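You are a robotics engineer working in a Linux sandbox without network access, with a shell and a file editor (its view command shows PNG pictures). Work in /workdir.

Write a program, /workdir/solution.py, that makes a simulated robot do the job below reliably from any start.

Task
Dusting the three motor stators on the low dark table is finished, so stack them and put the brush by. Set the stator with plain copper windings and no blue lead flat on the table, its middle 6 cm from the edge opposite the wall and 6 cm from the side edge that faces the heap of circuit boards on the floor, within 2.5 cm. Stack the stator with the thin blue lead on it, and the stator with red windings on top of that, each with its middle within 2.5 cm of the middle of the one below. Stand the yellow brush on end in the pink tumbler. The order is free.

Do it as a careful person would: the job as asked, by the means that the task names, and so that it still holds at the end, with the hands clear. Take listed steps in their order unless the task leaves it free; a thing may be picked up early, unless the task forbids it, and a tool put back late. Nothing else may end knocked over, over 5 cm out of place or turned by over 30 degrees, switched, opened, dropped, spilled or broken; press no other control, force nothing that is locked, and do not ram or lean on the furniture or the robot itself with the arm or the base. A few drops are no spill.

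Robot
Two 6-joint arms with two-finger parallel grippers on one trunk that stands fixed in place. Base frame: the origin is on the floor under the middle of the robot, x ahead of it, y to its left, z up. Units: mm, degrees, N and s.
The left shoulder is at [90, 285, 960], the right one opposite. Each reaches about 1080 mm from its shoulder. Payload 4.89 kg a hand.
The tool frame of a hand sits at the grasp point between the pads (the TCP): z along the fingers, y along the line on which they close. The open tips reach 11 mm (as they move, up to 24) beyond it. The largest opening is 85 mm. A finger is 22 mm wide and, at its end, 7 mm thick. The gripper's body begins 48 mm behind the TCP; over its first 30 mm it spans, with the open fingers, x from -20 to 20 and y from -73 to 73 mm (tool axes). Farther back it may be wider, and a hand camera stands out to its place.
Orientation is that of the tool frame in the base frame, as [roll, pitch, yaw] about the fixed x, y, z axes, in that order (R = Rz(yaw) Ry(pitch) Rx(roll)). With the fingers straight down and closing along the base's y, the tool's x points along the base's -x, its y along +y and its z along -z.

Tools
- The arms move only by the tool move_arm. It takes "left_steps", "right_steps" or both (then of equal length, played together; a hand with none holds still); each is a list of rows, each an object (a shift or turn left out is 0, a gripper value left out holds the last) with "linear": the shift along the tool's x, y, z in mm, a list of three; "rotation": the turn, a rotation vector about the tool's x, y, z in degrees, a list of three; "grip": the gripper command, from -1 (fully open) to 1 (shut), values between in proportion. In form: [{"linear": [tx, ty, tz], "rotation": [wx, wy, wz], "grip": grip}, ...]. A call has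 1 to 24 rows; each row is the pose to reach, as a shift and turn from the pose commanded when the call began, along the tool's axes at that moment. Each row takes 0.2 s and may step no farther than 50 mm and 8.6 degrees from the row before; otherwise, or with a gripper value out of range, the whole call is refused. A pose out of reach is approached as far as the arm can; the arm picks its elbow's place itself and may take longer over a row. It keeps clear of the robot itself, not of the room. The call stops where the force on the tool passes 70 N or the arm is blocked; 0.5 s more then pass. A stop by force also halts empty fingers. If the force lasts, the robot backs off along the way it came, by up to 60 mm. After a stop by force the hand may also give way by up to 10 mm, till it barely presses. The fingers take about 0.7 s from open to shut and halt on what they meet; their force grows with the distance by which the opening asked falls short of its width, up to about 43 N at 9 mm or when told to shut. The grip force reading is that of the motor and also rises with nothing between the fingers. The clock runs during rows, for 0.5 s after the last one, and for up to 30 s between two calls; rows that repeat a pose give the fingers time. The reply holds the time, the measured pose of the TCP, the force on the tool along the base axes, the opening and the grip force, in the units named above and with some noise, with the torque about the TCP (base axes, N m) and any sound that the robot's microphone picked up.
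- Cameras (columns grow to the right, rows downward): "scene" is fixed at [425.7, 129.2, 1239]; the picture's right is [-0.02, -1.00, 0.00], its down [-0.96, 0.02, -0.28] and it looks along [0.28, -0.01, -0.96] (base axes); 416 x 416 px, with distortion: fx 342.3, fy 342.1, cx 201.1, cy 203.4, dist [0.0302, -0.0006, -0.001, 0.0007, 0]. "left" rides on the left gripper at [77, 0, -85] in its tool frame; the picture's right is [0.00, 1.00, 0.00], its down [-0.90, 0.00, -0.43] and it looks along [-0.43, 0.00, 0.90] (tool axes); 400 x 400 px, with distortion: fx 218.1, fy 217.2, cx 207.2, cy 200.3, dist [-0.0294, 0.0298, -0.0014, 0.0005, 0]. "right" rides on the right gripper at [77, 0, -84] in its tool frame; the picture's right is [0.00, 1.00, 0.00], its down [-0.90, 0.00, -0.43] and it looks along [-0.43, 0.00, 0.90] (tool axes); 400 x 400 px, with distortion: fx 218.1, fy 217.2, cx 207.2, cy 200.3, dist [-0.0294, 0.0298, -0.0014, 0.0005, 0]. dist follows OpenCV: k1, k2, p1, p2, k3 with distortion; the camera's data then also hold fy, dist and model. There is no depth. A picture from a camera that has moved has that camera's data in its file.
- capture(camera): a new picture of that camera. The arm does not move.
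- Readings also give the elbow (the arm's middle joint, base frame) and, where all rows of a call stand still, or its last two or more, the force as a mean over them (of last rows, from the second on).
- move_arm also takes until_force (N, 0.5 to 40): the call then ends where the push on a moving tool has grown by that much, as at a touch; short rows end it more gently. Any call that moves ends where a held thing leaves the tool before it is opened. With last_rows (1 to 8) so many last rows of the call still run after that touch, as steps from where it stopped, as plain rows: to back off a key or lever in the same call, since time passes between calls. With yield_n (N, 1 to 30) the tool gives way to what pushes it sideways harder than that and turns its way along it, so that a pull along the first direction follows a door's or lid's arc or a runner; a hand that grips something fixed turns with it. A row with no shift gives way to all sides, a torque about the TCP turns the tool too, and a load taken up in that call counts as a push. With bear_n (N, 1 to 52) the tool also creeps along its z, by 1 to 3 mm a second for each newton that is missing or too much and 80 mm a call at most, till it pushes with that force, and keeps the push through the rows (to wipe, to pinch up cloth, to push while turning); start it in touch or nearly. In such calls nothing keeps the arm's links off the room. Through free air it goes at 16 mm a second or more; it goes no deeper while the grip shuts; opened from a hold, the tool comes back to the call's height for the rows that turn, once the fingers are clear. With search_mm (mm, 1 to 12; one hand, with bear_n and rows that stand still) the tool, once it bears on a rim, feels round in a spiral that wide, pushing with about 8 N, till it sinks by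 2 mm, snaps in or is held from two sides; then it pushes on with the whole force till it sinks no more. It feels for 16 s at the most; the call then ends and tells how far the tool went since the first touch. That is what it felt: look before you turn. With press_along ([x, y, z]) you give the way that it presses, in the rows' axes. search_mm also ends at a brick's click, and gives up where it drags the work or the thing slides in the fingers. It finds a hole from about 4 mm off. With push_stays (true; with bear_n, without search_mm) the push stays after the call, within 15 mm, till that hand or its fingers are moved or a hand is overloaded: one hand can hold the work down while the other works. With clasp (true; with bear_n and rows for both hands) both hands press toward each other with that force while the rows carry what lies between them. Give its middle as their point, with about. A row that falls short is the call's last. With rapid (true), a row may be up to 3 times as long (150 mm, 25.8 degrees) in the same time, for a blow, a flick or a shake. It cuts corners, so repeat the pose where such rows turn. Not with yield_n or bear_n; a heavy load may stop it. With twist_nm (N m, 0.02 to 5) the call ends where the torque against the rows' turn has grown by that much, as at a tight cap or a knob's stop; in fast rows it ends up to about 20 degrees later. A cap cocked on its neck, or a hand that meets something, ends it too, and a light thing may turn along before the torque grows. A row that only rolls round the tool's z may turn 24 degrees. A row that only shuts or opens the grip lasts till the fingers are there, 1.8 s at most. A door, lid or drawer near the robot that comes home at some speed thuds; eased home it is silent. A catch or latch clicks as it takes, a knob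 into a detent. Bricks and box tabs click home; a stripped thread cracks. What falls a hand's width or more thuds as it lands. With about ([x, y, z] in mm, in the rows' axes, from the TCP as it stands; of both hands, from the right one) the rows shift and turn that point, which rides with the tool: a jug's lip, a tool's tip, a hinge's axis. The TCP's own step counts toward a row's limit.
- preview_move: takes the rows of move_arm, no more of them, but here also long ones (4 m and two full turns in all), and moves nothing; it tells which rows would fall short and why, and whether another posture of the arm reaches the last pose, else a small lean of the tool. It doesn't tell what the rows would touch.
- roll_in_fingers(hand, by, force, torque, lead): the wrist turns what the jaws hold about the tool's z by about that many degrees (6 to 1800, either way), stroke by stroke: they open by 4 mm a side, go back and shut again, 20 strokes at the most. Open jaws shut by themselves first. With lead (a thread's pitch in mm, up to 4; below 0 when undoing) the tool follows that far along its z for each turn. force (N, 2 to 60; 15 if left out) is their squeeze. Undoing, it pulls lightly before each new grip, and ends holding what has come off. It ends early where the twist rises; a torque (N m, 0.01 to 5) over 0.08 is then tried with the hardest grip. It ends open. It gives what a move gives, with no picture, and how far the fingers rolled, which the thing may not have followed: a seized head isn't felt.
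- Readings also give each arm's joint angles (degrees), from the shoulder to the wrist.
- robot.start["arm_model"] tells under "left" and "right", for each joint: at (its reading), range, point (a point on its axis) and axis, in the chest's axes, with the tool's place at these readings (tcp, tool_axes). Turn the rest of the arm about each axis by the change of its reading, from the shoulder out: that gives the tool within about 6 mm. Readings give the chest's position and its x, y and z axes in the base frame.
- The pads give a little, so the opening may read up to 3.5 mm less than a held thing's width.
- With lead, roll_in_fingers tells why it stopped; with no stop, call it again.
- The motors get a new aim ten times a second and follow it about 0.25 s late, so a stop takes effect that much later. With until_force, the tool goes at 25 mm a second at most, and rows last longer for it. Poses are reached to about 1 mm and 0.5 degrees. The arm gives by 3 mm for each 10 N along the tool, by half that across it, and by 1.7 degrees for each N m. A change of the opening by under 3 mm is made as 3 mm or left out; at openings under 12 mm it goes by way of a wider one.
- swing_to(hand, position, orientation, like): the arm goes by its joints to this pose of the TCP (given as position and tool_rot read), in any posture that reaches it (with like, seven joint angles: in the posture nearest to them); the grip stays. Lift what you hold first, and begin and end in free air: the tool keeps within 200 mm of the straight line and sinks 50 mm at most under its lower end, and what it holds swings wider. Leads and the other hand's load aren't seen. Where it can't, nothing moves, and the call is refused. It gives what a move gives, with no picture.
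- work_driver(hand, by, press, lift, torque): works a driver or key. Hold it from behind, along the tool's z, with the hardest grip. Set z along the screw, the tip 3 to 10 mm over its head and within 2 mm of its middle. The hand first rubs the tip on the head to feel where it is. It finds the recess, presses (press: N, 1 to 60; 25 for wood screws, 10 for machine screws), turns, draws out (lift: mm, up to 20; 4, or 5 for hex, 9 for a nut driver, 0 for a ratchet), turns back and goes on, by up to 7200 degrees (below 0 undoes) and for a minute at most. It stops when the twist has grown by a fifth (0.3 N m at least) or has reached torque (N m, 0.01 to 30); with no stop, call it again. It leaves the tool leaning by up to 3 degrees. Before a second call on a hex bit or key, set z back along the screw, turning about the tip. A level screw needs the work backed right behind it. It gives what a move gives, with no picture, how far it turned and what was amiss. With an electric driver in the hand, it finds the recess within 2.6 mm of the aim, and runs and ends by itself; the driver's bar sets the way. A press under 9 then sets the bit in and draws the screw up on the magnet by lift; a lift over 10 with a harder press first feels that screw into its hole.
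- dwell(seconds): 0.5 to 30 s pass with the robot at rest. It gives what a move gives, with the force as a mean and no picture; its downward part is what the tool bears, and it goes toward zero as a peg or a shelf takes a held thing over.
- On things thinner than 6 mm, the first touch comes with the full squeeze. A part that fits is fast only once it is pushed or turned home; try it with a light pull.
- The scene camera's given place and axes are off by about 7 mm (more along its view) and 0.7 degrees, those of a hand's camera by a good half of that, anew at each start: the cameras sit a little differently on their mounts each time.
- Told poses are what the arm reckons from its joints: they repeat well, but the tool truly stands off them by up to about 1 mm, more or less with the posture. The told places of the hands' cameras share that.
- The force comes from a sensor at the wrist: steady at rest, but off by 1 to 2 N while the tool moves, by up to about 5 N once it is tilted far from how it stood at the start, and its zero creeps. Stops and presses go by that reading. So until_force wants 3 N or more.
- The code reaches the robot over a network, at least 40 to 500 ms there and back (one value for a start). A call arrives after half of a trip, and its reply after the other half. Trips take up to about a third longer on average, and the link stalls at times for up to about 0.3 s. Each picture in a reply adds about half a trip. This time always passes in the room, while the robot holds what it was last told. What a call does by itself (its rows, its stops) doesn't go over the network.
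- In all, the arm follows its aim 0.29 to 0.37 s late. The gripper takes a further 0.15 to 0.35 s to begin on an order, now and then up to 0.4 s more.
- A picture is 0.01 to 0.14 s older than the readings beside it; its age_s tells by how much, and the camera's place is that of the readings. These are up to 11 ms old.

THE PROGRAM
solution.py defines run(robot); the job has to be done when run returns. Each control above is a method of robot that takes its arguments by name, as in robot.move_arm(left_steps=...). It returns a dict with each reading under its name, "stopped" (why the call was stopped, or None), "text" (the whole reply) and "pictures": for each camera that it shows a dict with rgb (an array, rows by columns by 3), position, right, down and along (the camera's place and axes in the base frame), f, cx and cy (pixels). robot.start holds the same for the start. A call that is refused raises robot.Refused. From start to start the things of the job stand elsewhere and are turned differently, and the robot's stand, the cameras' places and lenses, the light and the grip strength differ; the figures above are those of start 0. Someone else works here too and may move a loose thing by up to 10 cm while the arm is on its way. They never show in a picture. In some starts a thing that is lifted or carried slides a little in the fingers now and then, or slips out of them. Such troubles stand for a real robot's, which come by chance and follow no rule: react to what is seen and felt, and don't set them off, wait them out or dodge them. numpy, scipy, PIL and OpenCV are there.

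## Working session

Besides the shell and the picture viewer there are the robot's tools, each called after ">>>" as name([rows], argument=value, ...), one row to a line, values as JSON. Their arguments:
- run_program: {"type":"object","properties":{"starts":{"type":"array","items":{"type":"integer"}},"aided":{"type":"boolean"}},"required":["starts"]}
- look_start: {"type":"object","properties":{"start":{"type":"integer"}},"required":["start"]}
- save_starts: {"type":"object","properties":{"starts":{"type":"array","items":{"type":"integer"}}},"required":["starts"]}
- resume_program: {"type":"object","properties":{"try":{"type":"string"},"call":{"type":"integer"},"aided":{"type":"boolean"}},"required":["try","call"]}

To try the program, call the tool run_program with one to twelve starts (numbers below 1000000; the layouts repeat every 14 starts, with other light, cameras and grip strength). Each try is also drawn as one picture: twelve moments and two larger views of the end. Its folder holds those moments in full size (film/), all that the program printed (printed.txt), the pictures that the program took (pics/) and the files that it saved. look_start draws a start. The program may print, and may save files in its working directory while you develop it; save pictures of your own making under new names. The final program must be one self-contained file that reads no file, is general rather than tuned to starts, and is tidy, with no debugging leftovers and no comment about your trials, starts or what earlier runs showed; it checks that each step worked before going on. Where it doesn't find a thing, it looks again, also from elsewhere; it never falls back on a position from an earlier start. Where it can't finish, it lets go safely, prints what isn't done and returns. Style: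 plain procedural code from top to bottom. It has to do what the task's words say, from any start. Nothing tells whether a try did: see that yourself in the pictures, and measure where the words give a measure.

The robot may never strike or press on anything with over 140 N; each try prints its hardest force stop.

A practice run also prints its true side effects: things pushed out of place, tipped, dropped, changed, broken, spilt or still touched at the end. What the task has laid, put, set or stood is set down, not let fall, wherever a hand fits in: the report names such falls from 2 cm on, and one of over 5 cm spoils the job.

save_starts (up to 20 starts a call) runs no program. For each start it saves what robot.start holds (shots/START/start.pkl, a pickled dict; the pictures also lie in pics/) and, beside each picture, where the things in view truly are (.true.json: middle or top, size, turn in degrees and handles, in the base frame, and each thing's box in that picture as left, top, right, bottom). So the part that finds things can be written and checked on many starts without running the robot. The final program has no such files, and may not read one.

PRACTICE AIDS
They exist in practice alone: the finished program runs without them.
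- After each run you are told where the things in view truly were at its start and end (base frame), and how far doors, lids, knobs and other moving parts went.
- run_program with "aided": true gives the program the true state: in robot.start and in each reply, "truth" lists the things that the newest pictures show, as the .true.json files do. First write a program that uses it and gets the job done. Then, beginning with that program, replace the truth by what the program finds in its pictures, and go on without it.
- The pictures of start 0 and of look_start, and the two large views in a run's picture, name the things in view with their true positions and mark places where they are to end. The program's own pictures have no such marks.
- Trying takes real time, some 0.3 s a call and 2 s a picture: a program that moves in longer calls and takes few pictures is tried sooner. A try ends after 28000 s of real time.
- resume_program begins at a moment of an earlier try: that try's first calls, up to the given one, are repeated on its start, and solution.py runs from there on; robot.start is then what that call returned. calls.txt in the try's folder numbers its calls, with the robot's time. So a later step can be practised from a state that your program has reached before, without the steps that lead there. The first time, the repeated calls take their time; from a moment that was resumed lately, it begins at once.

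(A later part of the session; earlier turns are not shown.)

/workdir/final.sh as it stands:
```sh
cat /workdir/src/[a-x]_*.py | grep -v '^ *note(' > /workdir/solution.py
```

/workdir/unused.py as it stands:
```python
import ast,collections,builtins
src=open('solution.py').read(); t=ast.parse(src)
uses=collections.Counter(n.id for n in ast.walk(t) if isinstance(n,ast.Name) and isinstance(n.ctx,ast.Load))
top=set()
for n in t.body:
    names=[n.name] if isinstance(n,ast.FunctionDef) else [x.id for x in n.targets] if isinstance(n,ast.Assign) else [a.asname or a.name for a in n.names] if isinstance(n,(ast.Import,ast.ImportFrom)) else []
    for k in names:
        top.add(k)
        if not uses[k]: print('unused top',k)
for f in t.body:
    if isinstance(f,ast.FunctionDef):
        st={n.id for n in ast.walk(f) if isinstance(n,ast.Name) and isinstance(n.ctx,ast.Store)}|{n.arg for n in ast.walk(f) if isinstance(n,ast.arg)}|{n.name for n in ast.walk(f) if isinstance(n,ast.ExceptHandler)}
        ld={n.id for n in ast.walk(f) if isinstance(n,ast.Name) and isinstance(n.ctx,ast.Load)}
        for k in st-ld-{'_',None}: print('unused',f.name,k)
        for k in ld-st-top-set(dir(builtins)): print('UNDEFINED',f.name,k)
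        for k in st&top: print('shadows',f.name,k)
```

>>> run_program(starts=[312,313,314,315,316,317,318,319,320,321,322,323])

```text
start 312: the program ran to its end; ended at 320 s after 179 calls; force stops 0; side effects: none; picture: runs/036_start312/film.png
truly, at the start (base frame, mm): copper stator middle [633.0, 17.0, 326.0], turned 105.0 degrees; low table middle [732.0, 140.0, 150.0], turned -90.0 degrees; stator with a blue lead middle [737.0, 1.0, 324.0], turned -98.0 degrees; red stator middle [725.0, 221.0, 319.0], turned -128.0 degrees; yellow brush middle [544.0, 133.0, 305.0], turned 12.0 degrees; pink tumbler middle [870.0, -20.0, 349.0], turned -90.0 degrees; yellow screwdriver middle [788.0, 228.0, 309.0], turned -45.0 degrees; small red screwdriver middle [724.0, 308.0, 306.0], turned 8.0 degrees; plastic lever middle [668.0, 288.0, 303.0], turned 7.0 degrees; remote control middle [814.0, 240.0, 311.0], turned -49.0 degrees; brown screwdriver middle [716.0, 161.0, 313.0], turned -32.0 degrees; small dark blue capacitor middle [648.0, 177.0, 305.0], turned -20.0 degrees; ceramic resistor middle [657.0, 168.0, 302.0], turned 2.0 degrees; beige plastic scrap middle [678.0, 156.0, 304.0], turned -70.0 degrees; pale blue box capacitor middle [633.0, 181.0, 302.0], turned -38.0 degrees; small black capacitor middle [605.0, 197.0, 303.0], turned -80.0 degrees
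truly, at the end (base frame, mm): copper stator middle [593.0, -4.0, 326.0], turned 106.0 degrees; low table middle [732.0, 140.0, 150.0], turned -90.0 degrees; stator with a blue lead middle [583.0, -13.0, 373.0], turned -128.0 degrees; red stator middle [594.0, -2.0, 413.0], turned -128.0 degrees; yellow brush middle [887.0, -28.0, 382.0], turned 147.0 degrees; pink tumbler middle [870.0, -20.0, 349.0], turned -90.0 degrees; plastic lever middle [668.0, 288.0, 303.0], turned 7.0 degrees; small red screwdriver middle [724.0, 308.0, 306.0], turned 8.0 degrees

start 313: the program ran to its end; ended at 363 s after 202 calls; force stops 0; side effects: none; picture: runs/036_start313/film.png
truly, at the start (base frame, mm): copper stator middle [567.0, -16.0, 326.0], turned 151.0 degrees; low table middle [681.0, 140.0, 150.0], turned -90.0 degrees; stator with a blue lead middle [687.0, 1.0, 324.0], turned -98.0 degrees; red stator middle [675.0, 221.0, 319.0], turned -128.0 degrees; yellow brush middle [494.0, 133.0, 305.0], turned 12.0 degrees; pink tumbler middle [820.0, -20.0, 349.0], turned -90.0 degrees; plastic lever middle [618.0, 289.0, 303.0], turned 7.0 degrees; brown screwdriver middle [666.0, 161.0, 313.0], turned -32.0 degrees; small red screwdriver middle [674.0, 308.0, 306.0], turned 8.0 degrees; white capacitor middle [558.0, 182.0, 303.0], turned -82.0 degrees; pale blue box capacitor middle [583.0, 181.0, 302.0], turned -38.0 degrees; small dark blue capacitor middle [598.0, 177.0, 305.0], turned -20.0 degrees; small dark blue capacitor middle [575.0, 173.0, 303.0], turned -15.0 degrees; yellow screwdriver middle [738.0, 228.0, 309.0], turned -45.0 degrees; small black capacitor middle [577.0, 165.0, 303.0], turned 7.0 degrees; ceramic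 resistor middle [607.0, 168.0, 302.0], turned 2.0 degrees
truly, at the end (base frame, mm): copper stator middle [544.0, -5.0, 326.0], turned 157.0 degrees; low table middle [682.0, 141.0, 150.0], turned -90.0 degrees; stator with a blue lead middle [534.0, -13.0, 373.0], turned -128.0 degrees; red stator middle [542.0, -2.0, 413.0], turned -128.0 degrees; yellow brush middle [838.0, -24.0, 382.0], turned 161.0 degrees; pink tumbler middle [820.0, -20.0, 349.0], turned -90.0 degrees; plastic lever middle [618.0, 289.0, 303.0], turned 7.0 degrees; small red screwdriver middle [674.0, 308.0, 306.0], turned 8.0 degrees; yellow screwdriver middle [738.0, 228.0, 309.0], turned -45.0 degrees; brown screwdriver middle [666.0, 161.0, 313.0], turned -32.0 degrees

start 314: the program ran to its end; ended at 411 s after 208 calls; force stops 0; side effects: none; picture: runs/036_start314/film.png
truly, at the start (base frame, mm): copper stator middle [621.0, -24.0, 326.0], turned -171.0 degrees; low table middle [732.0, 140.0, 150.0], turned -90.0 degrees; stator with a blue lead middle [737.0, 1.0, 324.0], turned -98.0 degrees; red stator middle [725.0, 221.0, 319.0], turned -128.0 degrees; yellow brush middle [544.0, 133.0, 305.0], turned 12.0 degrees; pink tumbler middle [889.0, -20.0, 349.0], turned 69.0 degrees; plastic lever middle [668.0, 288.0, 303.0], turned 7.0 degrees; adapter plug middle [935.0, 50.0, 880.0], turned -90.0 degrees; brown screwdriver middle [716.0, 161.0, 313.0], turned -32.0 degrees; small red screwdriver middle [724.0, 308.0, 306.0], turned 8.0 degrees; white capacitor middle [608.0, 182.0, 303.0], turned -82.0 degrees; pale blue box capacitor middle [633.0, 181.0, 302.0], turned -38.0 degrees; small dark blue capacitor middle [625.0, 173.0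, 303.0], turned -15.0 degrees; small dark blue capacitor middle [648.0, 177.0, 305.0], turned -20.0 degrees; small black capacitor middle [627.0, 165.0, 303.0], turned 7.0 degrees; yellow screwdriver middle [788.0, 228.0, 309.0], turned -45.0 degrees
truly, at the end (base frame, mm): copper stator middle [596.0, -2.0, 326.0], turned -172.0 degrees; low table middle [732.0, 140.0, 150.0], turned -90.0 degrees; stator with a blue lead middle [584.0, -12.0, 373.0], turned -130.0 degrees; red stator middle [594.0, -2.0, 413.0], turned -128.0 degrees; yellow brush middle [907.0, -28.0, 383.0], turned 148.0 degrees; pink tumbler middle [889.0, -20.0, 349.0], turned 69.0 degrees; plastic lever middle [668.0, 288.0, 303.0], turned 7.0 degrees; small red screwdriver middle [724.0, 308.0, 306.0], turned 8.0 degrees

start 315: the program ran to its end; ended at 358 s after 179 calls; force stops 0; side effects: none; picture: runs/036_start315/film.png
truly, at the start (base frame, mm): copper stator middle [570.0, 29.0, 326.0], turned -171.0 degrees; low table middle [681.0, 140.0, 150.0], turned -90.0 degrees; stator with a blue lead middle [687.0, 1.0, 324.0], turned -98.0 degrees; red stator middle [675.0, 221.0, 319.0], turned -128.0 degrees; yellow brush middle [494.0, 133.0, 305.0], turned 12.0 degrees; pink tumbler middle [776.0, -26.0, 349.0], turned -163.0 degrees; yellow screwdriver middle [738.0, 228.0, 309.0], turned -45.0 degrees; small red screwdriver middle [674.0, 308.0, 306.0], turned 8.0 degrees; remote control middle [764.0, 240.0, 311.0], turned -49.0 degrees; plastic lever middle [618.0, 289.0, 303.0], turned 7.0 degrees; brown screwdriver middle [666.0, 161.0, 313.0], turned -32.0 degrees; pump cover middle [783.0, 143.0, 311.0], turned -75.0 degrees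; small dark blue capacitor middle [598.0, 177.0, 305.0], turned -20.0 degrees; beige plastic scrap middle [628.0, 156.0, 304.0], turned -70.0 degrees; ceramic resistor middle [607.0, 168.0, 302.0], turned 2.0 degrees; small black capacitor middle [573.0, 189.0, 305.0], turned -16.0 degrees
truly, at the end (base frame, mm): copper stator middle [544.0, -1.0, 326.0], turned -172.0 degrees; low table middle [681.0, 140.0, 150.0], turned -90.0 degrees; stator with a blue lead middle [533.0, -11.0, 373.0], turned -128.0 degrees; red stator middle [543.0, -2.0, 413.0], turned -128.0 degrees; yellow brush middle [793.0, -34.0, 382.0], turned 158.0 degrees; pink tumbler middle [776.0, -26.0, 349.0], turned -163.0 degrees; plastic lever middle [618.0, 289.0, 303.0], turned 7.0 degrees; small red screwdriver middle [674.0, 308.0, 306.0], turned 8.0 degrees; yellow screwdriver middle [738.0, 228.0, 309.0], turned -45.0 degrees; brown screwdriver middle [666.0, 161.0, 313.0], turned -32.0 degrees

start 316: the program ran to its end; ended at 346 s after 178 calls; force stops 0; side effects: none; picture: runs/036_start316/film.png
truly, at the start (base frame, mm): copper stator middle [643.0, 25.0, 326.0], turned -106.0 degrees; low table middle [732.0, 190.0, 150.0], turned -90.0 degrees; stator with a blue lead middle [737.0, 51.0, 324.0], turned -98.0 degrees; red stator middle [725.0, 271.0, 319.0], turned -128.0 degrees; yellow brush middle [544.0, 183.0, 305.0], turned 12.0 degrees; pink tumbler middle [870.0, 30.0, 349.0], turned -90.0 degrees; brown screwdriver middle [716.0, 211.0, 313.0], turned -32.0 degrees; plastic lever middle [668.0, 338.0, 303.0], turned 7.0 degrees; white capacitor middle [608.0, 232.0, 303.0], turned -82.0 degrees; small red screwdriver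 middle [724.0, 358.0, 306.0], turned 8.0 degrees; pale blue box capacitor middle [633.0, 231.0, 302.0], turned -38.0 degrees; ceramic resistor middle [657.0, 218.0, 302.0], turned 2.0 degrees; yellow screwdriver middle [788.0, 278.0, 309.0], turned -45.0 degrees; beige plastic scrap middle [678.0, 206.0, 304.0], turned -70.0 degrees; remote control middle [814.0, 290.0, 311.0], turned -49.0 degrees; pump cover middle [834.0, 193.0, 311.0], turned -75.0 degrees
truly, at the end (base frame, mm): copper stator middle [594.0, 49.0, 326.0], turned -106.0 degrees; low table middle [732.0, 190.0, 150.0], turned -90.0 degrees; stator with a blue lead middle [586.0, 37.0, 373.0], turned -128.0 degrees; red stator middle [597.0, 47.0, 413.0], turned -128.0 degrees; yellow brush middle [887.0, 27.0, 382.0], turned 165.0 degrees; pink tumbler middle [869.0, 30.0, 349.0], turned -90.0 degrees; plastic lever middle [668.0, 338.0, 303.0], turned 7.0 degrees; small red screwdriver middle [724.0, 358.0, 306.0], turned 8.0 degrees; brown screwdriver middle [716.0, 211.0, 313.0], turned -32.0 degrees; white capacitor middle [608.0, 232.0, 303.0], turned -82.0 degrees; pale blue box capacitor middle [633.0, 231.0, 302.0], turned -38.0 degrees; yellow screwdriver middle [788.0, 278.0, 309.0], turned -45.0 degrees

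start 317: the program ran to its end; ended at 344 s after 203 calls; force stops 0; side effects: none; picture: runs/036_start317/film.png
truly, at the start (base frame, mm): copper stator middle [538.0, 19.0, 326.0], turned -78.0 degrees; low table middle [682.0, 190.0, 150.0], turned -90.0 degrees; stator with a blue lead middle [687.0, 51.0, 324.0], turned -98.0 degrees; red stator middle [675.0, 271.0, 319.0], turned -128.0 degrees; yellow brush middle [494.0, 183.0, 305.0], turned 12.0 degrees; pink tumbler middle [820.0, 30.0, 349.0], turned -90.0 degrees; small red screwdriver middle [674.0, 358.0, 306.0], turned 8.0 degrees; yellow screwdriver middle [738.0, 278.0, 309.0], turned -45.0 degrees; plastic lever middle [618.0, 338.0, 303.0], turned 7.0 degrees; remote control middle [764.0, 290.0, 311.0], turned -49.0 degrees; brown screwdriver middle [666.0, 211.0, 313.0], turned -32.0 degrees; small dark blue capacitor middle [598.0, 227.0, 305.0], turned -20.0 degrees; pale blue box capacitor middle [583.0, 231.0, 302.0], turned -38.0 degrees; small black capacitor middle [555.0, 247.0, 303.0], turned -80.0 degrees; ceramic resistor middle [607.0, 218.0, 302.0], turned 2.0 degrees; beige plastic scrap middle [628.0, 206.0, 304.0], turned -70.0 degrees
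truly, at the end (base frame, mm): copper stator middle [542.0, 54.0, 326.0], turned -78.0 degrees; low table middle [682.0, 190.0, 150.0], turned -90.0 degrees; stator with a blue lead middle [532.0, 42.0, 373.0], turned -128.0 degrees; red stator middle [542.0, 53.0, 413.0], turned -128.0 degrees; yellow brush middle [838.0, 26.0, 382.0], turned 163.0 degrees; pink tumbler middle [820.0, 30.0, 349.0], turned -90.0 degrees; plastic lever middle [618.0, 339.0, 303.0], turned 7.0 degrees; small red screwdriver middle [674.0, 358.0, 306.0], turned 8.0 degrees; brown screwdriver middle [666.0, 211.0, 313.0], turned -32.0 degrees; yellow screwdriver middle [738.0, 278.0, 309.0], turned -45.0 degrees; white capacitor middle [558.0, 232.0, 303.0], turned -82.0 degrees; pale blue box capacitor middle [583.0, 231.0, 302.0], turned -38.0 degrees; ceramic resistor middle [607.0, 218.0, 302.0], turned 2.0 degrees

start 318: the program ran to its end; ended at 413 s after 204 calls; force stops 0; side effects: none; picture: runs/036_start318/film.png
truly, at the start (base frame, mm): copper stator middle [634.0, 4.0, 326.0], turned 5.0 degrees; low table middle [732.0, 140.0, 150.0], turned -90.0 degrees; stator with a blue lead middle [737.0, 1.0, 324.0], turned -98.0 degrees; red stator middle [725.0, 221.0, 319.0], turned -128.0 degrees; yellow brush middle [544.0, 133.0, 305.0], turned 12.0 degrees; pink tumbler middle [870.0, -20.0, 349.0], turned -90.0 degrees; brown screwdriver middle [716.0, 161.0, 313.0], turned -32.0 degrees; plastic lever middle [668.0, 288.0, 303.0], turned 7.0 degrees; white capacitor middle [608.0, 182.0, 303.0], turned -82.0 degrees; pale blue box capacitor middle [633.0, 181.0, 302.0], turned -38.0 degrees; small red screwdriver middle [724.0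, 308.0, 306.0], turned 8.0 degrees; ceramic resistor middle [657.0, 168.0, 302.0], turned 2.0 degrees; yellow screwdriver middle [788.0, 228.0, 309.0], turned -45.0 degrees; beige plastic scrap middle [678.0, 156.0, 304.0], turned -70.0 degrees; remote control middle [814.0, 240.0, 311.0], turned -49.0 degrees; white plastic scrap middle [562.0, 41.0, 301.0], turned -80.0 degrees
truly, at the end (base frame, mm): copper stator middle [590.0, -1.0, 326.0], turned 10.0 degrees; low table middle [732.0, 140.0, 150.0], turned -90.0 degrees; stator with a blue lead middle [583.0, -11.0, 373.0], turned -128.0 degrees; red stator middle [594.0, 0.0, 413.0], turned -128.0 degrees; yellow brush middle [885.0, -31.0, 382.0], turned 146.0 degrees; pink tumbler middle [870.0, -20.0, 349.0], turned -90.0 degrees; plastic lever middle [668.0, 288.0, 303.0], turned 7.0 degrees; small red screwdriver middle [724.0, 308.0, 306.0], turned 8.0 degrees

start 319: the program ran to its end; ended at 438 s after 244 calls; force stops 0; side effects: none; picture: runs/036_start319/film.png
truly, at the start (base frame, mm): copper stator middle [635.0, -10.0, 326.0], turned 140.0 degrees; low table middle [732.0, 140.0, 150.0], turned -90.0 degrees; stator with a blue lead middle [737.0, 1.0, 324.0], turned -98.0 degrees; red stator middle [725.0, 221.0, 319.0], turned -128.0 degrees; yellow brush middle [544.0, 133.0, 305.0], turned 12.0 degrees; pink tumbler middle [852.0, -20.0, 349.0], turned 170.0 degrees; adapter cord middle [928.0, -66.0, 391.0]; plastic lever middle [668.0, 288.0, 303.0], turned 7.0 degrees; brown screwdriver middle [716.0, 161.0, 313.0], turned -32.0 degrees; small red screwdriver middle [724.0, 308.0, 306.0], turned 8.0 degrees; white capacitor middle [608.0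, 182.0, 303.0], turned -82.0 degrees; yellow screwdriver middle [788.0, 228.0, 309.0], turned -45.0 degrees; pale blue box capacitor middle [633.0, 181.0, 302.0], turned -38.0 degrees; ceramic resistor middle [657.0, 168.0, 302.0], turned 2.0 degrees; beige plastic scrap middle [678.0, 156.0, 304.0], turned -70.0 degrees; remote control middle [814.0, 240.0, 311.0], turned -49.0 degrees
truly, at the end (base frame, mm): copper stator middle [595.0, -3.0, 326.0], turned 140.0 degrees; low table middle [732.0, 140.0, 150.0], turned -90.0 degrees; stator with a blue lead middle [586.0, -11.0, 373.0], turned -128.0 degrees; red stator middle [597.0, 1.0, 413.0], turned -139.0 degrees; yellow brush middle [870.0, -25.0, 382.0], turned 162.0 degrees; pink tumbler middle [851.0, -20.0, 349.0], turned 170.0 degrees; plastic lever middle [668.0, 288.0, 303.0], turned 7.0 degrees; small red screwdriver middle [724.0, 308.0, 306.0], turned 8.0 degrees

start 320: the program ran to its end; ended at 438 s after 236 calls; force stops 0; side effects: none; picture: runs/036_start320/film.png
truly, at the start (base frame, mm): copper stator middle [589.0, 75.0, 326.0], turned -107.0 degrees; low table middle [682.0, 140.0, 150.0], turned -90.0 degrees; stator with a blue lead middle [687.0, 1.0, 324.0], turned -98.0 degrees; red stator middle [675.0, 221.0, 319.0], turned -128.0 degrees; yellow brush middle [494.0, 133.0, 305.0], turned 12.0 degrees; pink tumbler middle [815.0, -10.0, 349.0], turned -89.0 degrees; brown screwdriver middle [666.0, 161.0, 313.0], turned -32.0 degrees; white capacitor middle [558.0, 182.0, 303.0], turned -82.0 degrees; plastic lever middle [618.0, 288.0, 303.0], turned 7.0 degrees; pale blue box capacitor middle [583.0, 181.0, 302.0], turned -38.0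 degrees; small dark blue capacitor middle [598.0, 177.0, 305.0], turned -20.0 degrees; small dark blue capacitor middle [575.0, 173.0, 303.0], turned -15.0 degrees; small black capacitor middle [577.0, 165.0, 303.0], turned 7.0 degrees; ceramic resistor middle [607.0, 168.0, 302.0], turned 2.0 degrees; small red screwdriver middle [674.0, 308.0, 306.0], turned 8.0 degrees; beige plastic scrap middle [628.0, 156.0, 304.0], turned -70.0 degrees
truly, at the end (base frame, mm): copper stator middle [544.0, 2.0, 326.0], turned -106.0 degrees; low table middle [682.0, 140.0, 150.0], turned -90.0 degrees; stator with a blue lead middle [535.0, -11.0, 373.0], turned -130.0 degrees; red stator middle [546.0, -1.0, 413.0], turned -128.0 degrees; yellow brush middle [833.0, -16.0, 381.0], turned 161.0 degrees; pink tumbler middle [815.0, -10.0, 349.0], turned -89.0 degrees; plastic lever middle [618.0, 288.0, 303.0], turned 7.0 degrees; small red screwdriver middle [674.0, 308.0, 306.0], turned 8.0 degrees; yellow screwdriver middle [738.0, 228.0, 309.0], turned -45.0 degrees; brown screwdriver middle [666.0, 161.0, 313.0], turned -32.0 degrees

start 321: the program ran to its end; ended at 436 s after 244 calls; force stops 0; side effects: none; picture: runs/036_start321/film.png
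truly, at the start (base frame, mm): copper stator middle [639.0, 75.0, 326.0], turned -107.0 degrees; low table middle [732.0, 140.0, 150.0], turned -90.0 degrees; stator with a blue lead middle [644.0, -27.0, 324.0], turned -149.0 degrees; red stator middle [725.0, 221.0, 319.0], turned -128.0 degrees; yellow brush middle [544.0, 133.0, 305.0], turned 12.0 degrees; pink tumbler middle [870.0, -20.0, 349.0], turned -90.0 degrees; small red screwdriver middle [724.0, 308.0, 306.0], turned 8.0 degrees; plastic lever middle [668.0, 288.0, 303.0], turned 7.0 degrees; yellow screwdriver middle [788.0, 228.0, 309.0], turned -45.0 degrees; brown screwdriver middle [716.0, 161.0, 313.0], turned -32.0 degrees; remote control middle [814.0, 240.0, 311.0], turned -49.0 degrees; small dark blue capacitor middle [648.0, 177.0, 305.0], turned -20.0 degrees; pale blue box capacitor middle [633.0, 181.0, 302.0], turned -38.0 degrees; white capacitor middle [608.0, 182.0, 303.0], turned -82.0 degrees; small dark blue capacitor middle [625.0, 173.0, 303.0], turned -15.0 degrees; ceramic resistor middle [657.0, 168.0, 302.0], turned 2.0 degrees
truly, at the end (base frame, mm): copper stator middle [593.0, 0.0, 326.0], turned -108.0 degrees; low table middle [732.0, 140.0, 150.0], turned -90.0 degrees; stator with a blue lead middle [583.0, -10.0, 373.0], turned -139.0 degrees; red stator middle [594.0, -1.0, 413.0], turned -128.0 degrees; yellow brush middle [886.0, -29.0, 382.0], turned 147.0 degrees; pink tumbler middle [870.0, -20.0, 349.0], turned -90.0 degrees; plastic lever middle [668.0, 288.0, 303.0], turned 7.0 degrees; small red screwdriver middle [724.0, 308.0, 306.0], turned 8.0 degrees

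start 322: the program ran to its end; ended at 314 s after 178 calls; force stops 0; side effects: none; picture: runs/036_start322/film.png
truly, at the start (base frame, mm): copper stator middle [639.0, 125.0, 326.0], turned -107.0 degrees; low table middle [732.0, 190.0, 150.0], turned -90.0 degrees; stator with a blue lead middle [723.0, 21.0, 324.0], turned -156.0 degrees; red stator middle [725.0, 271.0, 319.0], turned -128.0 degrees; yellow brush middle [544.0, 183.0, 305.0], turned 12.0 degrees; pink tumbler middle [838.0, 34.0, 349.0], turned 87.0 degrees; brown screwdriver middle [716.0, 211.0, 313.0], turned -32.0 degrees; plastic lever middle [668.0, 338.0, 303.0], turned 7.0 degrees; small red screwdriver middle [724.0, 358.0, 306.0], turned 8.0 degrees; white capacitor middle [608.0, 232.0, 303.0], turned -82.0 degrees; small dark blue capacitor middle [648.0, 227.0, 305.0], turned -20.0 degrees; pale blue box capacitor middle [633.0, 231.0, 302.0], turned -38.0 degrees; small dark blue capacitor middle [625.0, 223.0, 303.0], turned -15.0 degrees; yellow screwdriver middle [788.0, 278.0, 309.0], turned -45.0 degrees; ceramic resistor middle [657.0, 218.0, 302.0], turned 2.0 degrees; beige plastic scrap middle [678.0, 206.0, 304.0], turned -70.0 degrees
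truly, at the end (base frame, mm): copper stator middle [593.0, 52.0, 326.0], turned -108.0 degrees; low table middle [732.0, 190.0, 150.0], turned -90.0 degrees; stator with a blue lead middle [581.0, 41.0, 373.0], turned -141.0 degrees; red stator middle [591.0, 48.0, 413.0], turned -128.0 degrees; yellow brush middle [856.0, 28.0, 382.0], turned 163.0 degrees; pink tumbler middle [838.0, 34.0, 349.0], turned 87.0 degrees; plastic lever middle [668.0, 338.0, 303.0], turned 7.0 degrees; small red screwdriver middle [724.0, 358.0, 306.0], turned 8.0 degrees; brown screwdriver middle [716.0, 211.0, 313.0], turned -32.0 degrees; white capacitor middle [608.0, 232.0, 303.0], turned -82.0 degrees; pale blue box capacitor middle [633.0, 231.0, 302.0], turned -38.0 degrees; yellow screwdriver middle [788.0, 278.0, 309.0], turned -45.0 degrees

start 323: the program ran to its end; ended at 415 s after 238 calls; force stops 0; side effects: none; picture: runs/036_start323/film.png
truly, at the start (base frame, mm): copper stator middle [632.0, 16.0, 326.0], turned 124.0 degrees; low table middle [732.0, 140.0, 150.0], turned -90.0 degrees; stator with a blue lead middle [737.0, 1.0, 324.0], turned -98.0 degrees; red stator middle [725.0, 221.0, 319.0], turned -128.0 degrees; yellow brush middle [544.0, 133.0, 305.0], turned 12.0 degrees; pink tumbler middle [868.0, -30.0, 349.0], turned -10.0 degrees; brown screwdriver middle [716.0, 161.0, 313.0], turned -32.0 degrees; small black capacitor middle [605.0, 197.0, 303.0], turned -80.0 degrees; plastic lever middle [668.0, 288.0, 303.0], turned 7.0 degrees; white capacitor middle [608.0, 182.0, 303.0], turned -82.0 degrees; pale blue box capacitor middle [633.0, 181.0, 302.0], turned -38.0 degrees; small dark blue capacitor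 middle [625.0, 173.0, 303.0], turned -15.0 degrees; small dark blue capacitor middle [648.0, 177.0, 305.0], turned -20.0 degrees; small black capacitor middle [627.0, 165.0, 303.0], turned 7.0 degrees; small red screwdriver middle [724.0, 308.0, 306.0], turned 8.0 degrees; ceramic resistor middle [657.0, 168.0, 302.0], turned 2.0 degrees
truly, at the end (base frame, mm): copper stator middle [593.0, -2.0, 326.0], turned 128.0 degrees; low table middle [732.0, 140.0, 150.0], turned -90.0 degrees; stator with a blue lead middle [584.0, -10.0, 373.0], turned -128.0 degrees; red stator middle [594.0, 2.0, 413.0], turned -128.0 degrees; yellow brush middle [879.0, -15.0, 382.0], turned -132.0 degrees; pink tumbler middle [868.0, -30.0, 349.0], turned -10.0 degrees; plastic lever middle [668.0, 289.0, 303.0], turned 7.0 degrees; small red screwdriver middle [724.0, 308.0, 306.0], turned 8.0 degrees
```

```bash
cd /workdir && python3 summ.py 'runs/036_start*' 2>&1 | head -80; sh final.sh; cmp solution.py final_v35.py && echo same; wc solution.py; awk 'length>120' solution.py | wc -l; python3 unused.py; grep -n "note(\|pickle\|open(" solution.py | head
```

```text
036_start312 180 held 31/50 
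036_start313 203 held 34/55; hover None 
036_start314 209 held 31/45; hover None 
036_start315 180 held 30/54 
036_start316 179 held 35/53 
036_start317 204 held 30/60; hover None 
036_start318 205 held 30/50; hover None 
036_start319 245 held 36/39; down None; down None; 118:the held thing left the tool; 190:the held thing left the tool 
036_start320 237 held 39/52; hover None; down None; 182:the held thing left the tool 
036_start321 245 held 34/48 
036_start322 179 held 30/55 
036_start323 239 held 35/58; down None; hover None; 84:the held thing left the tool 
around 0.00..10.02; below 0.00..1.71; bh score 0.84..0.87; bh shift 0.20..4.50; blue blueness 0.23..0.60; blue radius 26.40..27.80; blue redness 0.02..0.04; blue score 0.62..0.71; copper blueness 0.00..0.10; copper radius 30.40..31.10; copper redness 0.04..0.06; copper score 0.69..0.79; down dz -1.40..3.30; handle 0.79..1.00; head 0.00..0.00; held cost 0.12..0.75; hover 0.14..28.57; inspect margin 0.23..0.56; inspect score 0.69..0.86; inspect z blue 336.00..342.50; inspect z copper 341.80..346.90; inspect z red 332.10..336.10; look off 2.00..4.47; look score 0.58..0.62; lying 0.78..0.82; notstand 0.00..0.02; plan cost 0.00..95.40; red blueness 0.00..0.18; red radius 27.80..28.70; red redness 0.19..0.21; red score 0.70..0.82; rim 0.65..0.78; slide fit 0.31..0.81; stand 1.00..1.00
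same
 1332  8762 65178 solution.py
0
unused top run
```

```bash
cd /workdir && sed -n 1,450p solution.py
```

```text
"""Stack the three stators near the table's corner and stand the brush in the tumbler.

The program surveys the table with a hand camera, makes the one move that is due, and surveys again,
until the pictures show the job done. Lengths are in mm, angles in degrees, places in the base frame.
A pose is a pair (position, rotation matrix) of a hand's tool frame.
"""
import itertools

import cv2
import numpy as np
from scipy.optimize import least_squares, minimize
from scipy.spatial.transform import Rotation

UP = np.array([0.0, 0.0, 1.0])
SIDE = {"left": 1, "right": -1}
CAMERA_ON_TOOL = np.array([77.0, 0.0, -85.0])
FULL_GAP = 85.0
BLOCKED = 1000.0  # a plan that costs this much is never tried
MOST_MOVES = 20

TABLE_SIDE = 400.0
TABLE_HEIGHT = 300.0
FROM_EDGES = 60.0
TRAVEL_HEIGHT = TABLE_HEIGHT + 220

TUMBLER_HEIGHT = 98.0
TUMBLER_RADIUS = 33.0

BRUSH_LENGTH = 160.0
BRUSH_THICKNESS = 9.0
BRUSH_GRIP = 32.0  # from the tail
BRUSH_WIDTH = 13.0  # at the grip, between its thin and its broad side
BRUSH_GAP = 40.0  # the opening with which the fingers come and go
BRUSH_OUTLINES = {  # distances from the tail, and half widths there
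    "flat": ((0, 16, 40, 70, 90, 128, 140, 160), (2, 7, 8.5, 6.5, 12.5, 13, 15, 14)),
    "on edge": ((0, 16, 160), (2, 4.5, 5.5)),
}

# The stators from the bottom of the stack up.
#   width: over the flats of the core        radius, redness: of the upper ring of windings
#   bolts: from the axis to the bolt holes   top, ring, core: heights of its top, that ring and the core's face
#   seat: the height at which the next stator rests on it
STATORS = {
    "copper": dict(width=62, bolts=36.5, radius=30.4, redness=0.05, top=52, ring=44, core=37, seat=48),
    "blue": dict(width=56, bolts=33.0, radius=27.0, redness=0.03, top=48, ring=37, core=34, seat=45),
    "red": dict(width=56, bolts=33.0, radius=28.0, redness=0.21, top=38, ring=34, core=28, seat=36),
}
STATOR_GRIP = 32.0  # over the underside
STATOR_CORNER = 41.0  # from the axis


# ---------------------------------------------------------------- geometry

def rot(axes, degrees):
    return Rotation.from_euler(axes, degrees, degrees=True).as_matrix()


def turn_by(vector):
    return Rotation.from_rotvec(vector).as_matrix()


def unit(v):
    return v / max(np.linalg.norm(v), 1e-9)


def ramp(x, low, high):
    """0 at low, 1 at high, and level beyond both."""
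    return np.clip((x - low) / (high - low), 0, 1)


def heading(degrees):
    """The level unit vector, or vectors, at this bearing."""
    a = np.radians(degrees)
    return np.stack([np.cos(a), np.sin(a), 0 * a], -1)


def bearing(v):
    return np.degrees(np.arctan2(v[1], v[0]))


def apart(a, b):
    """The level distance of a point, or of each of an array of points, from b."""
    a = np.asarray(a)
    return np.hypot(a[..., 0] - b[0], a[..., 1] - b[1])


def at_height(p, z):
    return np.array([p[0], p[1], z])


def swing(a, b):
    """The shortest turn from direction a to direction b, as a rotation vector in radians."""
    axis = np.cross(a, b)
    return unit(axis) * np.arctan2(np.linalg.norm(axis), a @ b)


def plane_grid(centre, yaw, half, cell):
    """A level square of points that reaches half its side each way from the centre."""
    steps = np.arange(-half, half + cell / 2, cell)
    return centre + steps[:, None, None] * heading(yaw) + steps[None, :, None] * heading(yaw + 90)


def circles(centre, radii, count=48):
    """Points on level circles, one row for each radius."""
    return centre + np.array(radii, float)[:, None, None] * heading(np.arange(count) * 360 / count)


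def downward(yaw, lean=0.0, roll=0.0):
    """Fingers down and leaning toward yaw, closing across it; at roll 0 the camera is behind them."""
    return rot("z", yaw) @ rot("y", -lean) @ np.diag([-1.0, 1.0, -1.0]) @ rot("z", roll)


def gripper_parts(gap):
    """The gripper as convex parts (arrays of corners) in the tool frame: its body, the pads and the knuckles."""
    half = gap / 2
    tip = np.sqrt(57.5 ** 2 - (half - 5.7) ** 2) - 33
    pad = (half, tip), (half + 8, tip), (half, tip - 38), (half + 15, tip - 38)
    knuckle = (half - 6, tip - 38), (half + 30, tip - 46), (68, -85), (6, -75)
    parts = [[(x, y, z) for x, z in ((-20, -48), (20, -48), (-38, -75), (38, -75)) for y in (-42, 42)]]
    for side in (-1, 1):
        parts.append([(x, side * y, z) for x in (-11, 11) for y, z in pad])
        parts.append([(x, side * y, z) for x in (-20, 20) for y, z in knuckle])
    return [np.array(part, float) for part in parts]


def hand_points(gap):
    """Points all over the gripper, its camera and the wrist, in the tool frame."""
    camera = (35, 97), (-22, 22), (-115, -70)
    flange = (-45, 45), (-45, 45), (-160, -80)
    wrist = (-60, 60), (-60, 60), (-300, -160)
    boxes = [np.array(list(itertools.product(*spans)), float) for spans in (camera, flange, wrist)]
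    return np.array([a + (b - a) * share for part in gripper_parts(gap) + boxes
                     for a, b in itertools.combinations(part, 2) for share in np.linspace(0, 1, 5)])


def clearance(job, pose, points, things):
    """The least room between points on the tool and the wall or upright cylinders (x, y, radius, top)."""
    points, table = pose[0] + points @ pose[1].T, job["table"]
    room = TABLE_SIDE / 2 + 15 - ((points - table["centre"]) @ heading(table["yaw"])).max()
    for x, y, radius, top in things:
        room = min(room, np.maximum(apart(points, (x, y)) - radius, points[:, 2] - top).min())
    return room


def from_edges(job, points):
    """How far inside the table's outline points lie."""
    local = (points - job["table"]["centre"]) @ rot("z", job["table"]["yaw"])
    return TABLE_SIDE / 2 - np.abs(local[..., :2]).max(-1)


# ---------------------------------------------------------------- the arms

def pose_of(job, hand):
    reading = job["reading"]
    return np.array(reading[hand + "_position"], float), rot("xyz", reading[hand + "_tool_rot"])


def height_of(job, hand):
    return job["reading"][hand + "_position"][2]


def gap_of(job, hand):
    return job["reading"][hand + "_finger_gap"]


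def shoulder(hand):
    """Where the arm's first two axes meet."""
    return np.array([60.0, 420.0 * SIDE[hand], 960.0])


def facing(hand, target):
    """The tool's yaw over a target at which the arm's last joint is in the middle of its range."""
    return bearing(target - shoulder(hand)) + 10 * SIDE[hand]


def posture(hand, pose):
    """The arm's stretch, its shoulder's angle and its last joint's angle at a pose."""
    p, R = pose
    wrist = p - 242 * R[:, 2] - shoulder(hand)
    azimuth = bearing(wrist) + SIDE[hand] * np.degrees(np.arcsin(134 / max(np.hypot(*wrist[:2]), 134)))
    link = unit(np.cross(R[:, 2], heading(azimuth + 90)))
    out, down = (wrist - 100 * link) @ heading(azimuth), 100 * link[2] - wrist[2]
    stretch = np.hypot(out, down)
    bend = np.arccos(min(1.0, (425 ** 2 + stretch ** 2 - 392 ** 2) / (2 * 425 * stretch)))
    roll = np.arctan2(np.cross(R[:, 0], link) @ R[:, 2], -R[:, 0] @ link)
    return stretch, 90 + np.degrees(np.arctan2(down, out) - bend), np.degrees(roll)


def slack(hand, pose):
    """How far inside the arm's reach a pose lies; below 0 it is outside."""
    stretch, lift, roll = posture(hand, pose)
    return min(815 - stretch, 4 * (112 - lift), 3 * (172 - abs(roll)))


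def route(hand, start, goals, step, turn):
    """Poses through the goals in even steps, rolling the way that the last joint allows."""
    poses = []
    for goal in goals:
        (p0, R0), (p1, R1) = start, goal
        tip = swing(R0[:, 2], R1[:, 2])
        roll = bearing(((turn_by(tip) @ R0).T @ R1)[:, 0])
        roll += 360 * round((posture(hand, goal)[2] - posture(hand, start)[2] - roll) / 360)
        n = int(max(np.linalg.norm(p1 - p0) / step, np.hypot(roll, np.degrees(np.linalg.norm(tip))) / turn)) + 1
        for share in np.arange(1, n + 1) / n:
            poses.append((p0 + (p1 - p0) * share, turn_by(tip * share) @ R0 @ rot("z", roll * share)))
        start = goal
    return poses


def as_rows(start, poses):
    """Poses as rows of move_arm."""
    rows, last = [], np.zeros(3)
    for p, R in poses:
        turn = np.degrees(Rotation.from_matrix(start[1].T @ R).as_rotvec())
        last = turn - 360 * unit(turn) if np.linalg.norm(turn - last) > 180 else turn
        rows.append({"linear": (start[1].T @ (p - start[0])).tolist(), "rotation": last.tolist()})
    return rows


def move(job, hand, goal, step=45.0, gap=None, **options):
    """Go straight to a pose. Returns why the arm stopped on the way, or None once it is there."""
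    for _ in range(12):
        start = pose_of(job, hand)
        poses = route(hand, start, [goal], step, 8.0) + [goal]
        rows = as_rows(start, poses[:22])
        if gap is not None:
            rows = [dict(row, grip=1 - 2 * gap / FULL_GAP) for row in rows]
        job["reading"] = job["robot"].move_arm(**{hand + "_steps": rows}, **options)
        if job["reading"]["stopped"]:
            return job["reading"]["stopped"]
        (p, R), wanted = pose_of(job, hand), poses[len(rows) - 1]
        if np.linalg.norm(p - wanted[0]) > 10 or np.trace(R.T @ wanted[1]) < 2.99:
            break
        if len(poses) <= 23:
            return None
    return "the pose is out of reach"


def set_gap(job, hand, gap):
    job["reading"] = job["robot"].move_arm(**{hand + "_steps": [{"grip": 1 - 2 * gap / FULL_GAP}] * 2})


def travel(job, hand, goal, gap=None):
    """Take an empty hand to a pose by way of the free air over the table. Returns what move returns."""
    ways = [(at_height(p, TRAVEL_HEIGHT), R) for p, R in (pose_of(job, hand), goal) if p[2] < TRAVEL_HEIGHT - 10]
    for way in ways + [goal]:
        stopped = move(job, hand, way, gap=gap if height_of(job, hand) > TRAVEL_HEIGHT - 15 else None)
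        if stopped:
            return stopped
    return None


def park(job, hand):
    home = np.array([540.0, 450.0 * SIDE[hand], 680.0])
    if np.linalg.norm(pose_of(job, hand)[0] - home) > 20:
        travel(job, hand, (home, downward(0)), FULL_GAP)


def take_turn(job, hand):
    """Clear the table of the other arm."""
    park(job, "left" if hand == "right" else "right")


def in_reach(job, hand, goals):
    """Whether the arm can go through the goals from where it is, with the other arm out of the way."""
    take_turn(job, hand)
    start = pose_of(job, hand)
    rows = as_rows(start, route(hand, start, goals, 1000, 60))
    try:
        return "every row is in reach" in job["robot"].preview_move(**{hand + "_steps": rows})["text"]
    except job["robot"].Refused:
        return False


def lower(job, hand, expected, lowest, force):
    """Lower the hand gently till it, or what it holds, comes to rest. A touch over the expected height is retried."""
    for _ in range(3):
        p, R = pose_of(job, hand)
        stopped = move(job, hand, (at_height(p, lowest), R), step=1.7, until_force=force)
        touched = stopped and "left the tool" not in stopped and "reach" not in stopped
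        if not touched or not expected + 6 <= height_of(job, hand) <= p[2] - 4:
            return


def holds(job, hand, width):
    return width - 6 < gap_of(job, hand) < width + 6


def carry(job, hand, width, poses, raised_by=0.0):
    """Go through the poses with a thing in the fingers. False if the arm is stopped or the thing is lost."""
    for p, R in poses:
        if move(job, hand, (p + raised_by * UP, R), step=25) or not holds(job, hand, width):
            return False
    return True


def let_go(job, hand, gap):
    """Open the fingers and lift them clear."""
    set_gap(job, hand, gap)
    p, R = pose_of(job, hand)
    move(job, hand, (p + np.clip(TRAVEL_HEIGHT - p[2], 0, 70) * UP, R), step=20)


# ---------------------------------------------------------------- pictures

def project(pic, points):
    """The pixels at which a picture shows points in the room."""
    d = (np.asarray(points, float) - pic["at"]) @ pic["axes"]
    depth = np.maximum(d[..., 2], 1.0)
    x, y = np.clip(d[..., 0] / depth, -3, 3), np.clip(d[..., 1] / depth, -3, 3)
    k1, k2, p1, p2, k3 = pic["dist"]
    r2 = np.minimum(x * x + y * y, 3.0)
    g = 1 + r2 * (k1 + r2 * (k2 + r2 * k3))
    u = pic["f"] * (x * g + 2 * p1 * x * y + p2 * (r2 + 2 * x * x)) + pic["cx"]
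    v = pic["fy"] * (y * g + p1 * (r2 + 2 * y * y) + 2 * p2 * x * y) + pic["cy"]
    return np.stack([u, v], -1).astype(np.float32)


def sight_lines(pic, pixels):
    """Unit rays through the pixels, in the camera's own axes."""
    lens = np.array([[pic["f"], 0, pic["cx"]], [0, pic["fy"], pic["cy"]], [0, 0, 1]])
    flat = cv2.undistortPoints(np.array(pixels, float).reshape(-1, 1, 2), lens, np.array(pic["dist"], float))[:, 0]
    rays = np.column_stack([flat, np.ones(len(flat))])
    return rays / np.linalg.norm(rays, axis=1, keepdims=True)


def sample(pic, layer, points):
    """A layer of the picture at a two-dimensional array of points in the room."""
    pixels = project(pic, points)
    return cv2.remap(pic[layer], pixels[..., 0], pixels[..., 1], cv2.INTER_LINEAR)


def blend(pics, layer, points):
    """The layer's mean over the pictures that show each point, and how many do."""
    seen = [sample(pic, "seen", points) for pic in pics]
    total = sum(sample(pic, layer, points) * weight for pic, weight in zip(pics, seen))
    return total / np.maximum(sum(seen), 0.01), sum(seen)


def mean_at(pics, layer, points, unseen=0.0):
    """The layer's mean over all points and pictures; where none of them is in sight, the value unseen."""
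    value, count = blend(pics, layer, points)
    return float((value * count).sum() + unseen) / float(count.sum() + 1)


def blur(image, sigma):
    return cv2.GaussianBlur(image, (0, 0), sigma)


def shrink(mask, size):
    return cv2.erode(mask, np.ones((size, size), np.uint8))


def place_camera(pic, mount):
    """Put the camera's told place and axes right by the shift and turn (tool axes) that it has on its mount."""
    told = np.array([pic["right"], pic["down"], pic["along"]], float).T
    tool = pic["tool"][1]
    return dict(pic, at=pic["position"] + tool @ mount[:3], axes=turn_by(tool @ np.radians(mount[3:])) @ told)


def prepare(job, camera, raw):
    """A picture with its camera's place, its logarithm and a mask of what the gripper leaves in sight."""
    tool = pose_of(job, camera) if camera in SIDE else (np.zeros(3), np.eye(3))
    pic = place_camera(dict(raw, tool=tool), job["mount"].get(camera, np.zeros(6)))
    pic["log"] = np.log(raw["rgb"].astype(np.float32) + 8)
    seen = np.ones(raw["rgb"].shape[:2], np.uint8)
    if camera in SIDE:
        for part in gripper_parts(gap_of(job, camera)):
            corners = project(pic, tool[0] + part @ tool[1].T).astype(np.int32)
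            cv2.fillConvexPoly(seen, cv2.convexHull(corners), 0)
    pic["seen"] = cv2.erode(seen, np.ones((5, 5), np.uint8), borderValue=0).astype(np.float32)
    return pic


def table_colour(pics, table):
    grid = plane_grid(table["centre"], table["yaw"], TABLE_SIDE / 2 - 10, 5)
    return np.median(np.concatenate([sample(pic, "log", grid)[sample(pic, "seen", grid) > 0.9] for pic in pics]), 0)


def add_colours(pic, reference):
    """The picture with layers that tell how much each pixel looks like a material, against the table's colour."""
    log = pic["log"] - reference
    light, red, amber = log.mean(2), blur(log[..., 0] - log[..., 1], 0.6), blur(log[..., 1] - log[..., 2], 0.6)
    return dict(pic, light=light, red=red, amber=amber,
                copper=ramp(red, 0.08, 0.18) * ramp(amber, 0.03, 0.1) * ramp(amber - red, 0.4, 0.25),
                yellow=ramp(amber - red, 0.3, 0.55) * ramp(red, -0.2, -0.1),
                brush=ramp(amber - red, 0.14, 0.3) * ramp(red, -0.25, -0.15),
                blue=ramp(amber, -0.2, -0.35),
                green=ramp(red, -0.3, -0.45) * ramp(amber, -0.1, 0.0),
                pink=ramp(np.hypot(red - 0.02, amber), 0.1, 0.05) * ramp(light, -0.7, -0.3),
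                unlike=np.maximum(ramp(np.hypot(red + 0.02, amber), 0.08, 0.14), ramp(np.abs(light - 0.1), 0.4, 0.6)))


def capture(job, hand):
    pic = prepare(job, hand, job["robot"].capture(camera=hand)["pictures"][hand])
    return add_colours(pic, job["colour"][hand]) if hand in job["colour"] else pic


# ---------------------------------------------------------------- the table and the cameras' mounts

def fit_table(pics, centre, yaws, span, cell):
    """The square of the table's size, within span of the centre, with a dark inside and the clearest four edges."""
    side, fits = int(round(TABLE_SIDE / cell)), []
    inner = slice(side // 2, -side // 2)
    for yaw in yaws:
        grid = plane_grid(centre, yaw, TABLE_SIDE / 2 + span, cell)
        across, along, dark, count = 0, 0, 0, 0.3
        for pic in pics:
            seen, image = shrink(sample(pic, "seen", grid), 7), sample(pic, "log", grid)
            light = image.mean(2, keepdims=True)
            image = blur(cv2.medianBlur(light + 3 * (image - light), 5), 1.0)
            gx, gy = (np.linalg.norm(np.gradient(image, axis=a), axis=2) for a in (0, 1))
            across = across + seen * np.tanh(np.maximum(gx - 2 * gy, 0) * 6)
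            along = along + seen * np.tanh(np.maximum(gy - 2 * gx, 0) * 6)
            dark = dark + seen * (light[..., 0] < np.log(125))
            count = count + seen
        across = np.sqrt(np.abs(cv2.blur(across / count, (side, 1))[:, inner]))
        along = np.sqrt(np.abs(cv2.blur(along / count, (1, side))[inner]))
        dark = cv2.blur(dark / count, (side, side))[inner, inner]
        score = (across[side:] + across[:-side] + along[:, side:] + along[:, :-side]) / 4 + 0.5 * dark
        i, j = np.unravel_index(score.argmax(), score.shape)
        fits.append({"score": score[i, j], "yaw": yaw, "centre": grid[inner, inner][i, j]})
    return max(fits, key=lambda fit: fit["score"])


def shared_features(pics):
    """For each two pictures, the rays to the features that both show."""
    sift, features, pairs = cv2.SIFT_create(contrastThreshold=0.02), {}, []
    for i, pic in enumerate(pics):
        grey = np.uint8(np.clip((pic["log"].mean(2) - 2.5) * 82, 0, 255))
        points, marks = sift.detectAndCompute(grey, shrink(np.uint8(pic["seen"]), 15))
        if len(points) > 9:
            features[i] = sight_lines(pic, cv2.KeyPoint_convert(points) - 0.25), marks
    for i, j in itertools.combinations(features, 2):
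        matches = cv2.BFMatcher().knnMatch(features[i][1], features[j][1], k=2)
        good = [m for m, second in matches if m.distance < 0.75 * second.distance]
        pairs.append((i, features[i][0][[m.queryIdx for m in good]], j, features[j][0][[m.trainIdx for m in good]]))
    return pairs


def ray_misses(a, rays_a, b, rays_b):
    """By how many pixels matched rays of two cameras miss each other."""
    rays_a, rays_b, base = rays_a @ a["axes"].T, rays_b @ b["axes"].T, unit(b["at"] - a["at"])
    across_a, across_b = np.cross(base, rays_a), np.cross(base, rays_b)
    return a["f"] * (across_a * rays_b).sum(1) / np.sqrt((across_a ** 2 + across_b ** 2).sum(1) + 1e-9)


def mounted(pics, x, depth):
    """The pictures with the camera shifted by x[:2] and by depth along the tool's axes, and turned by x[2:]."""
    return [place_camera(pic, np.insert(x, 2, depth)) for pic in pics]
```

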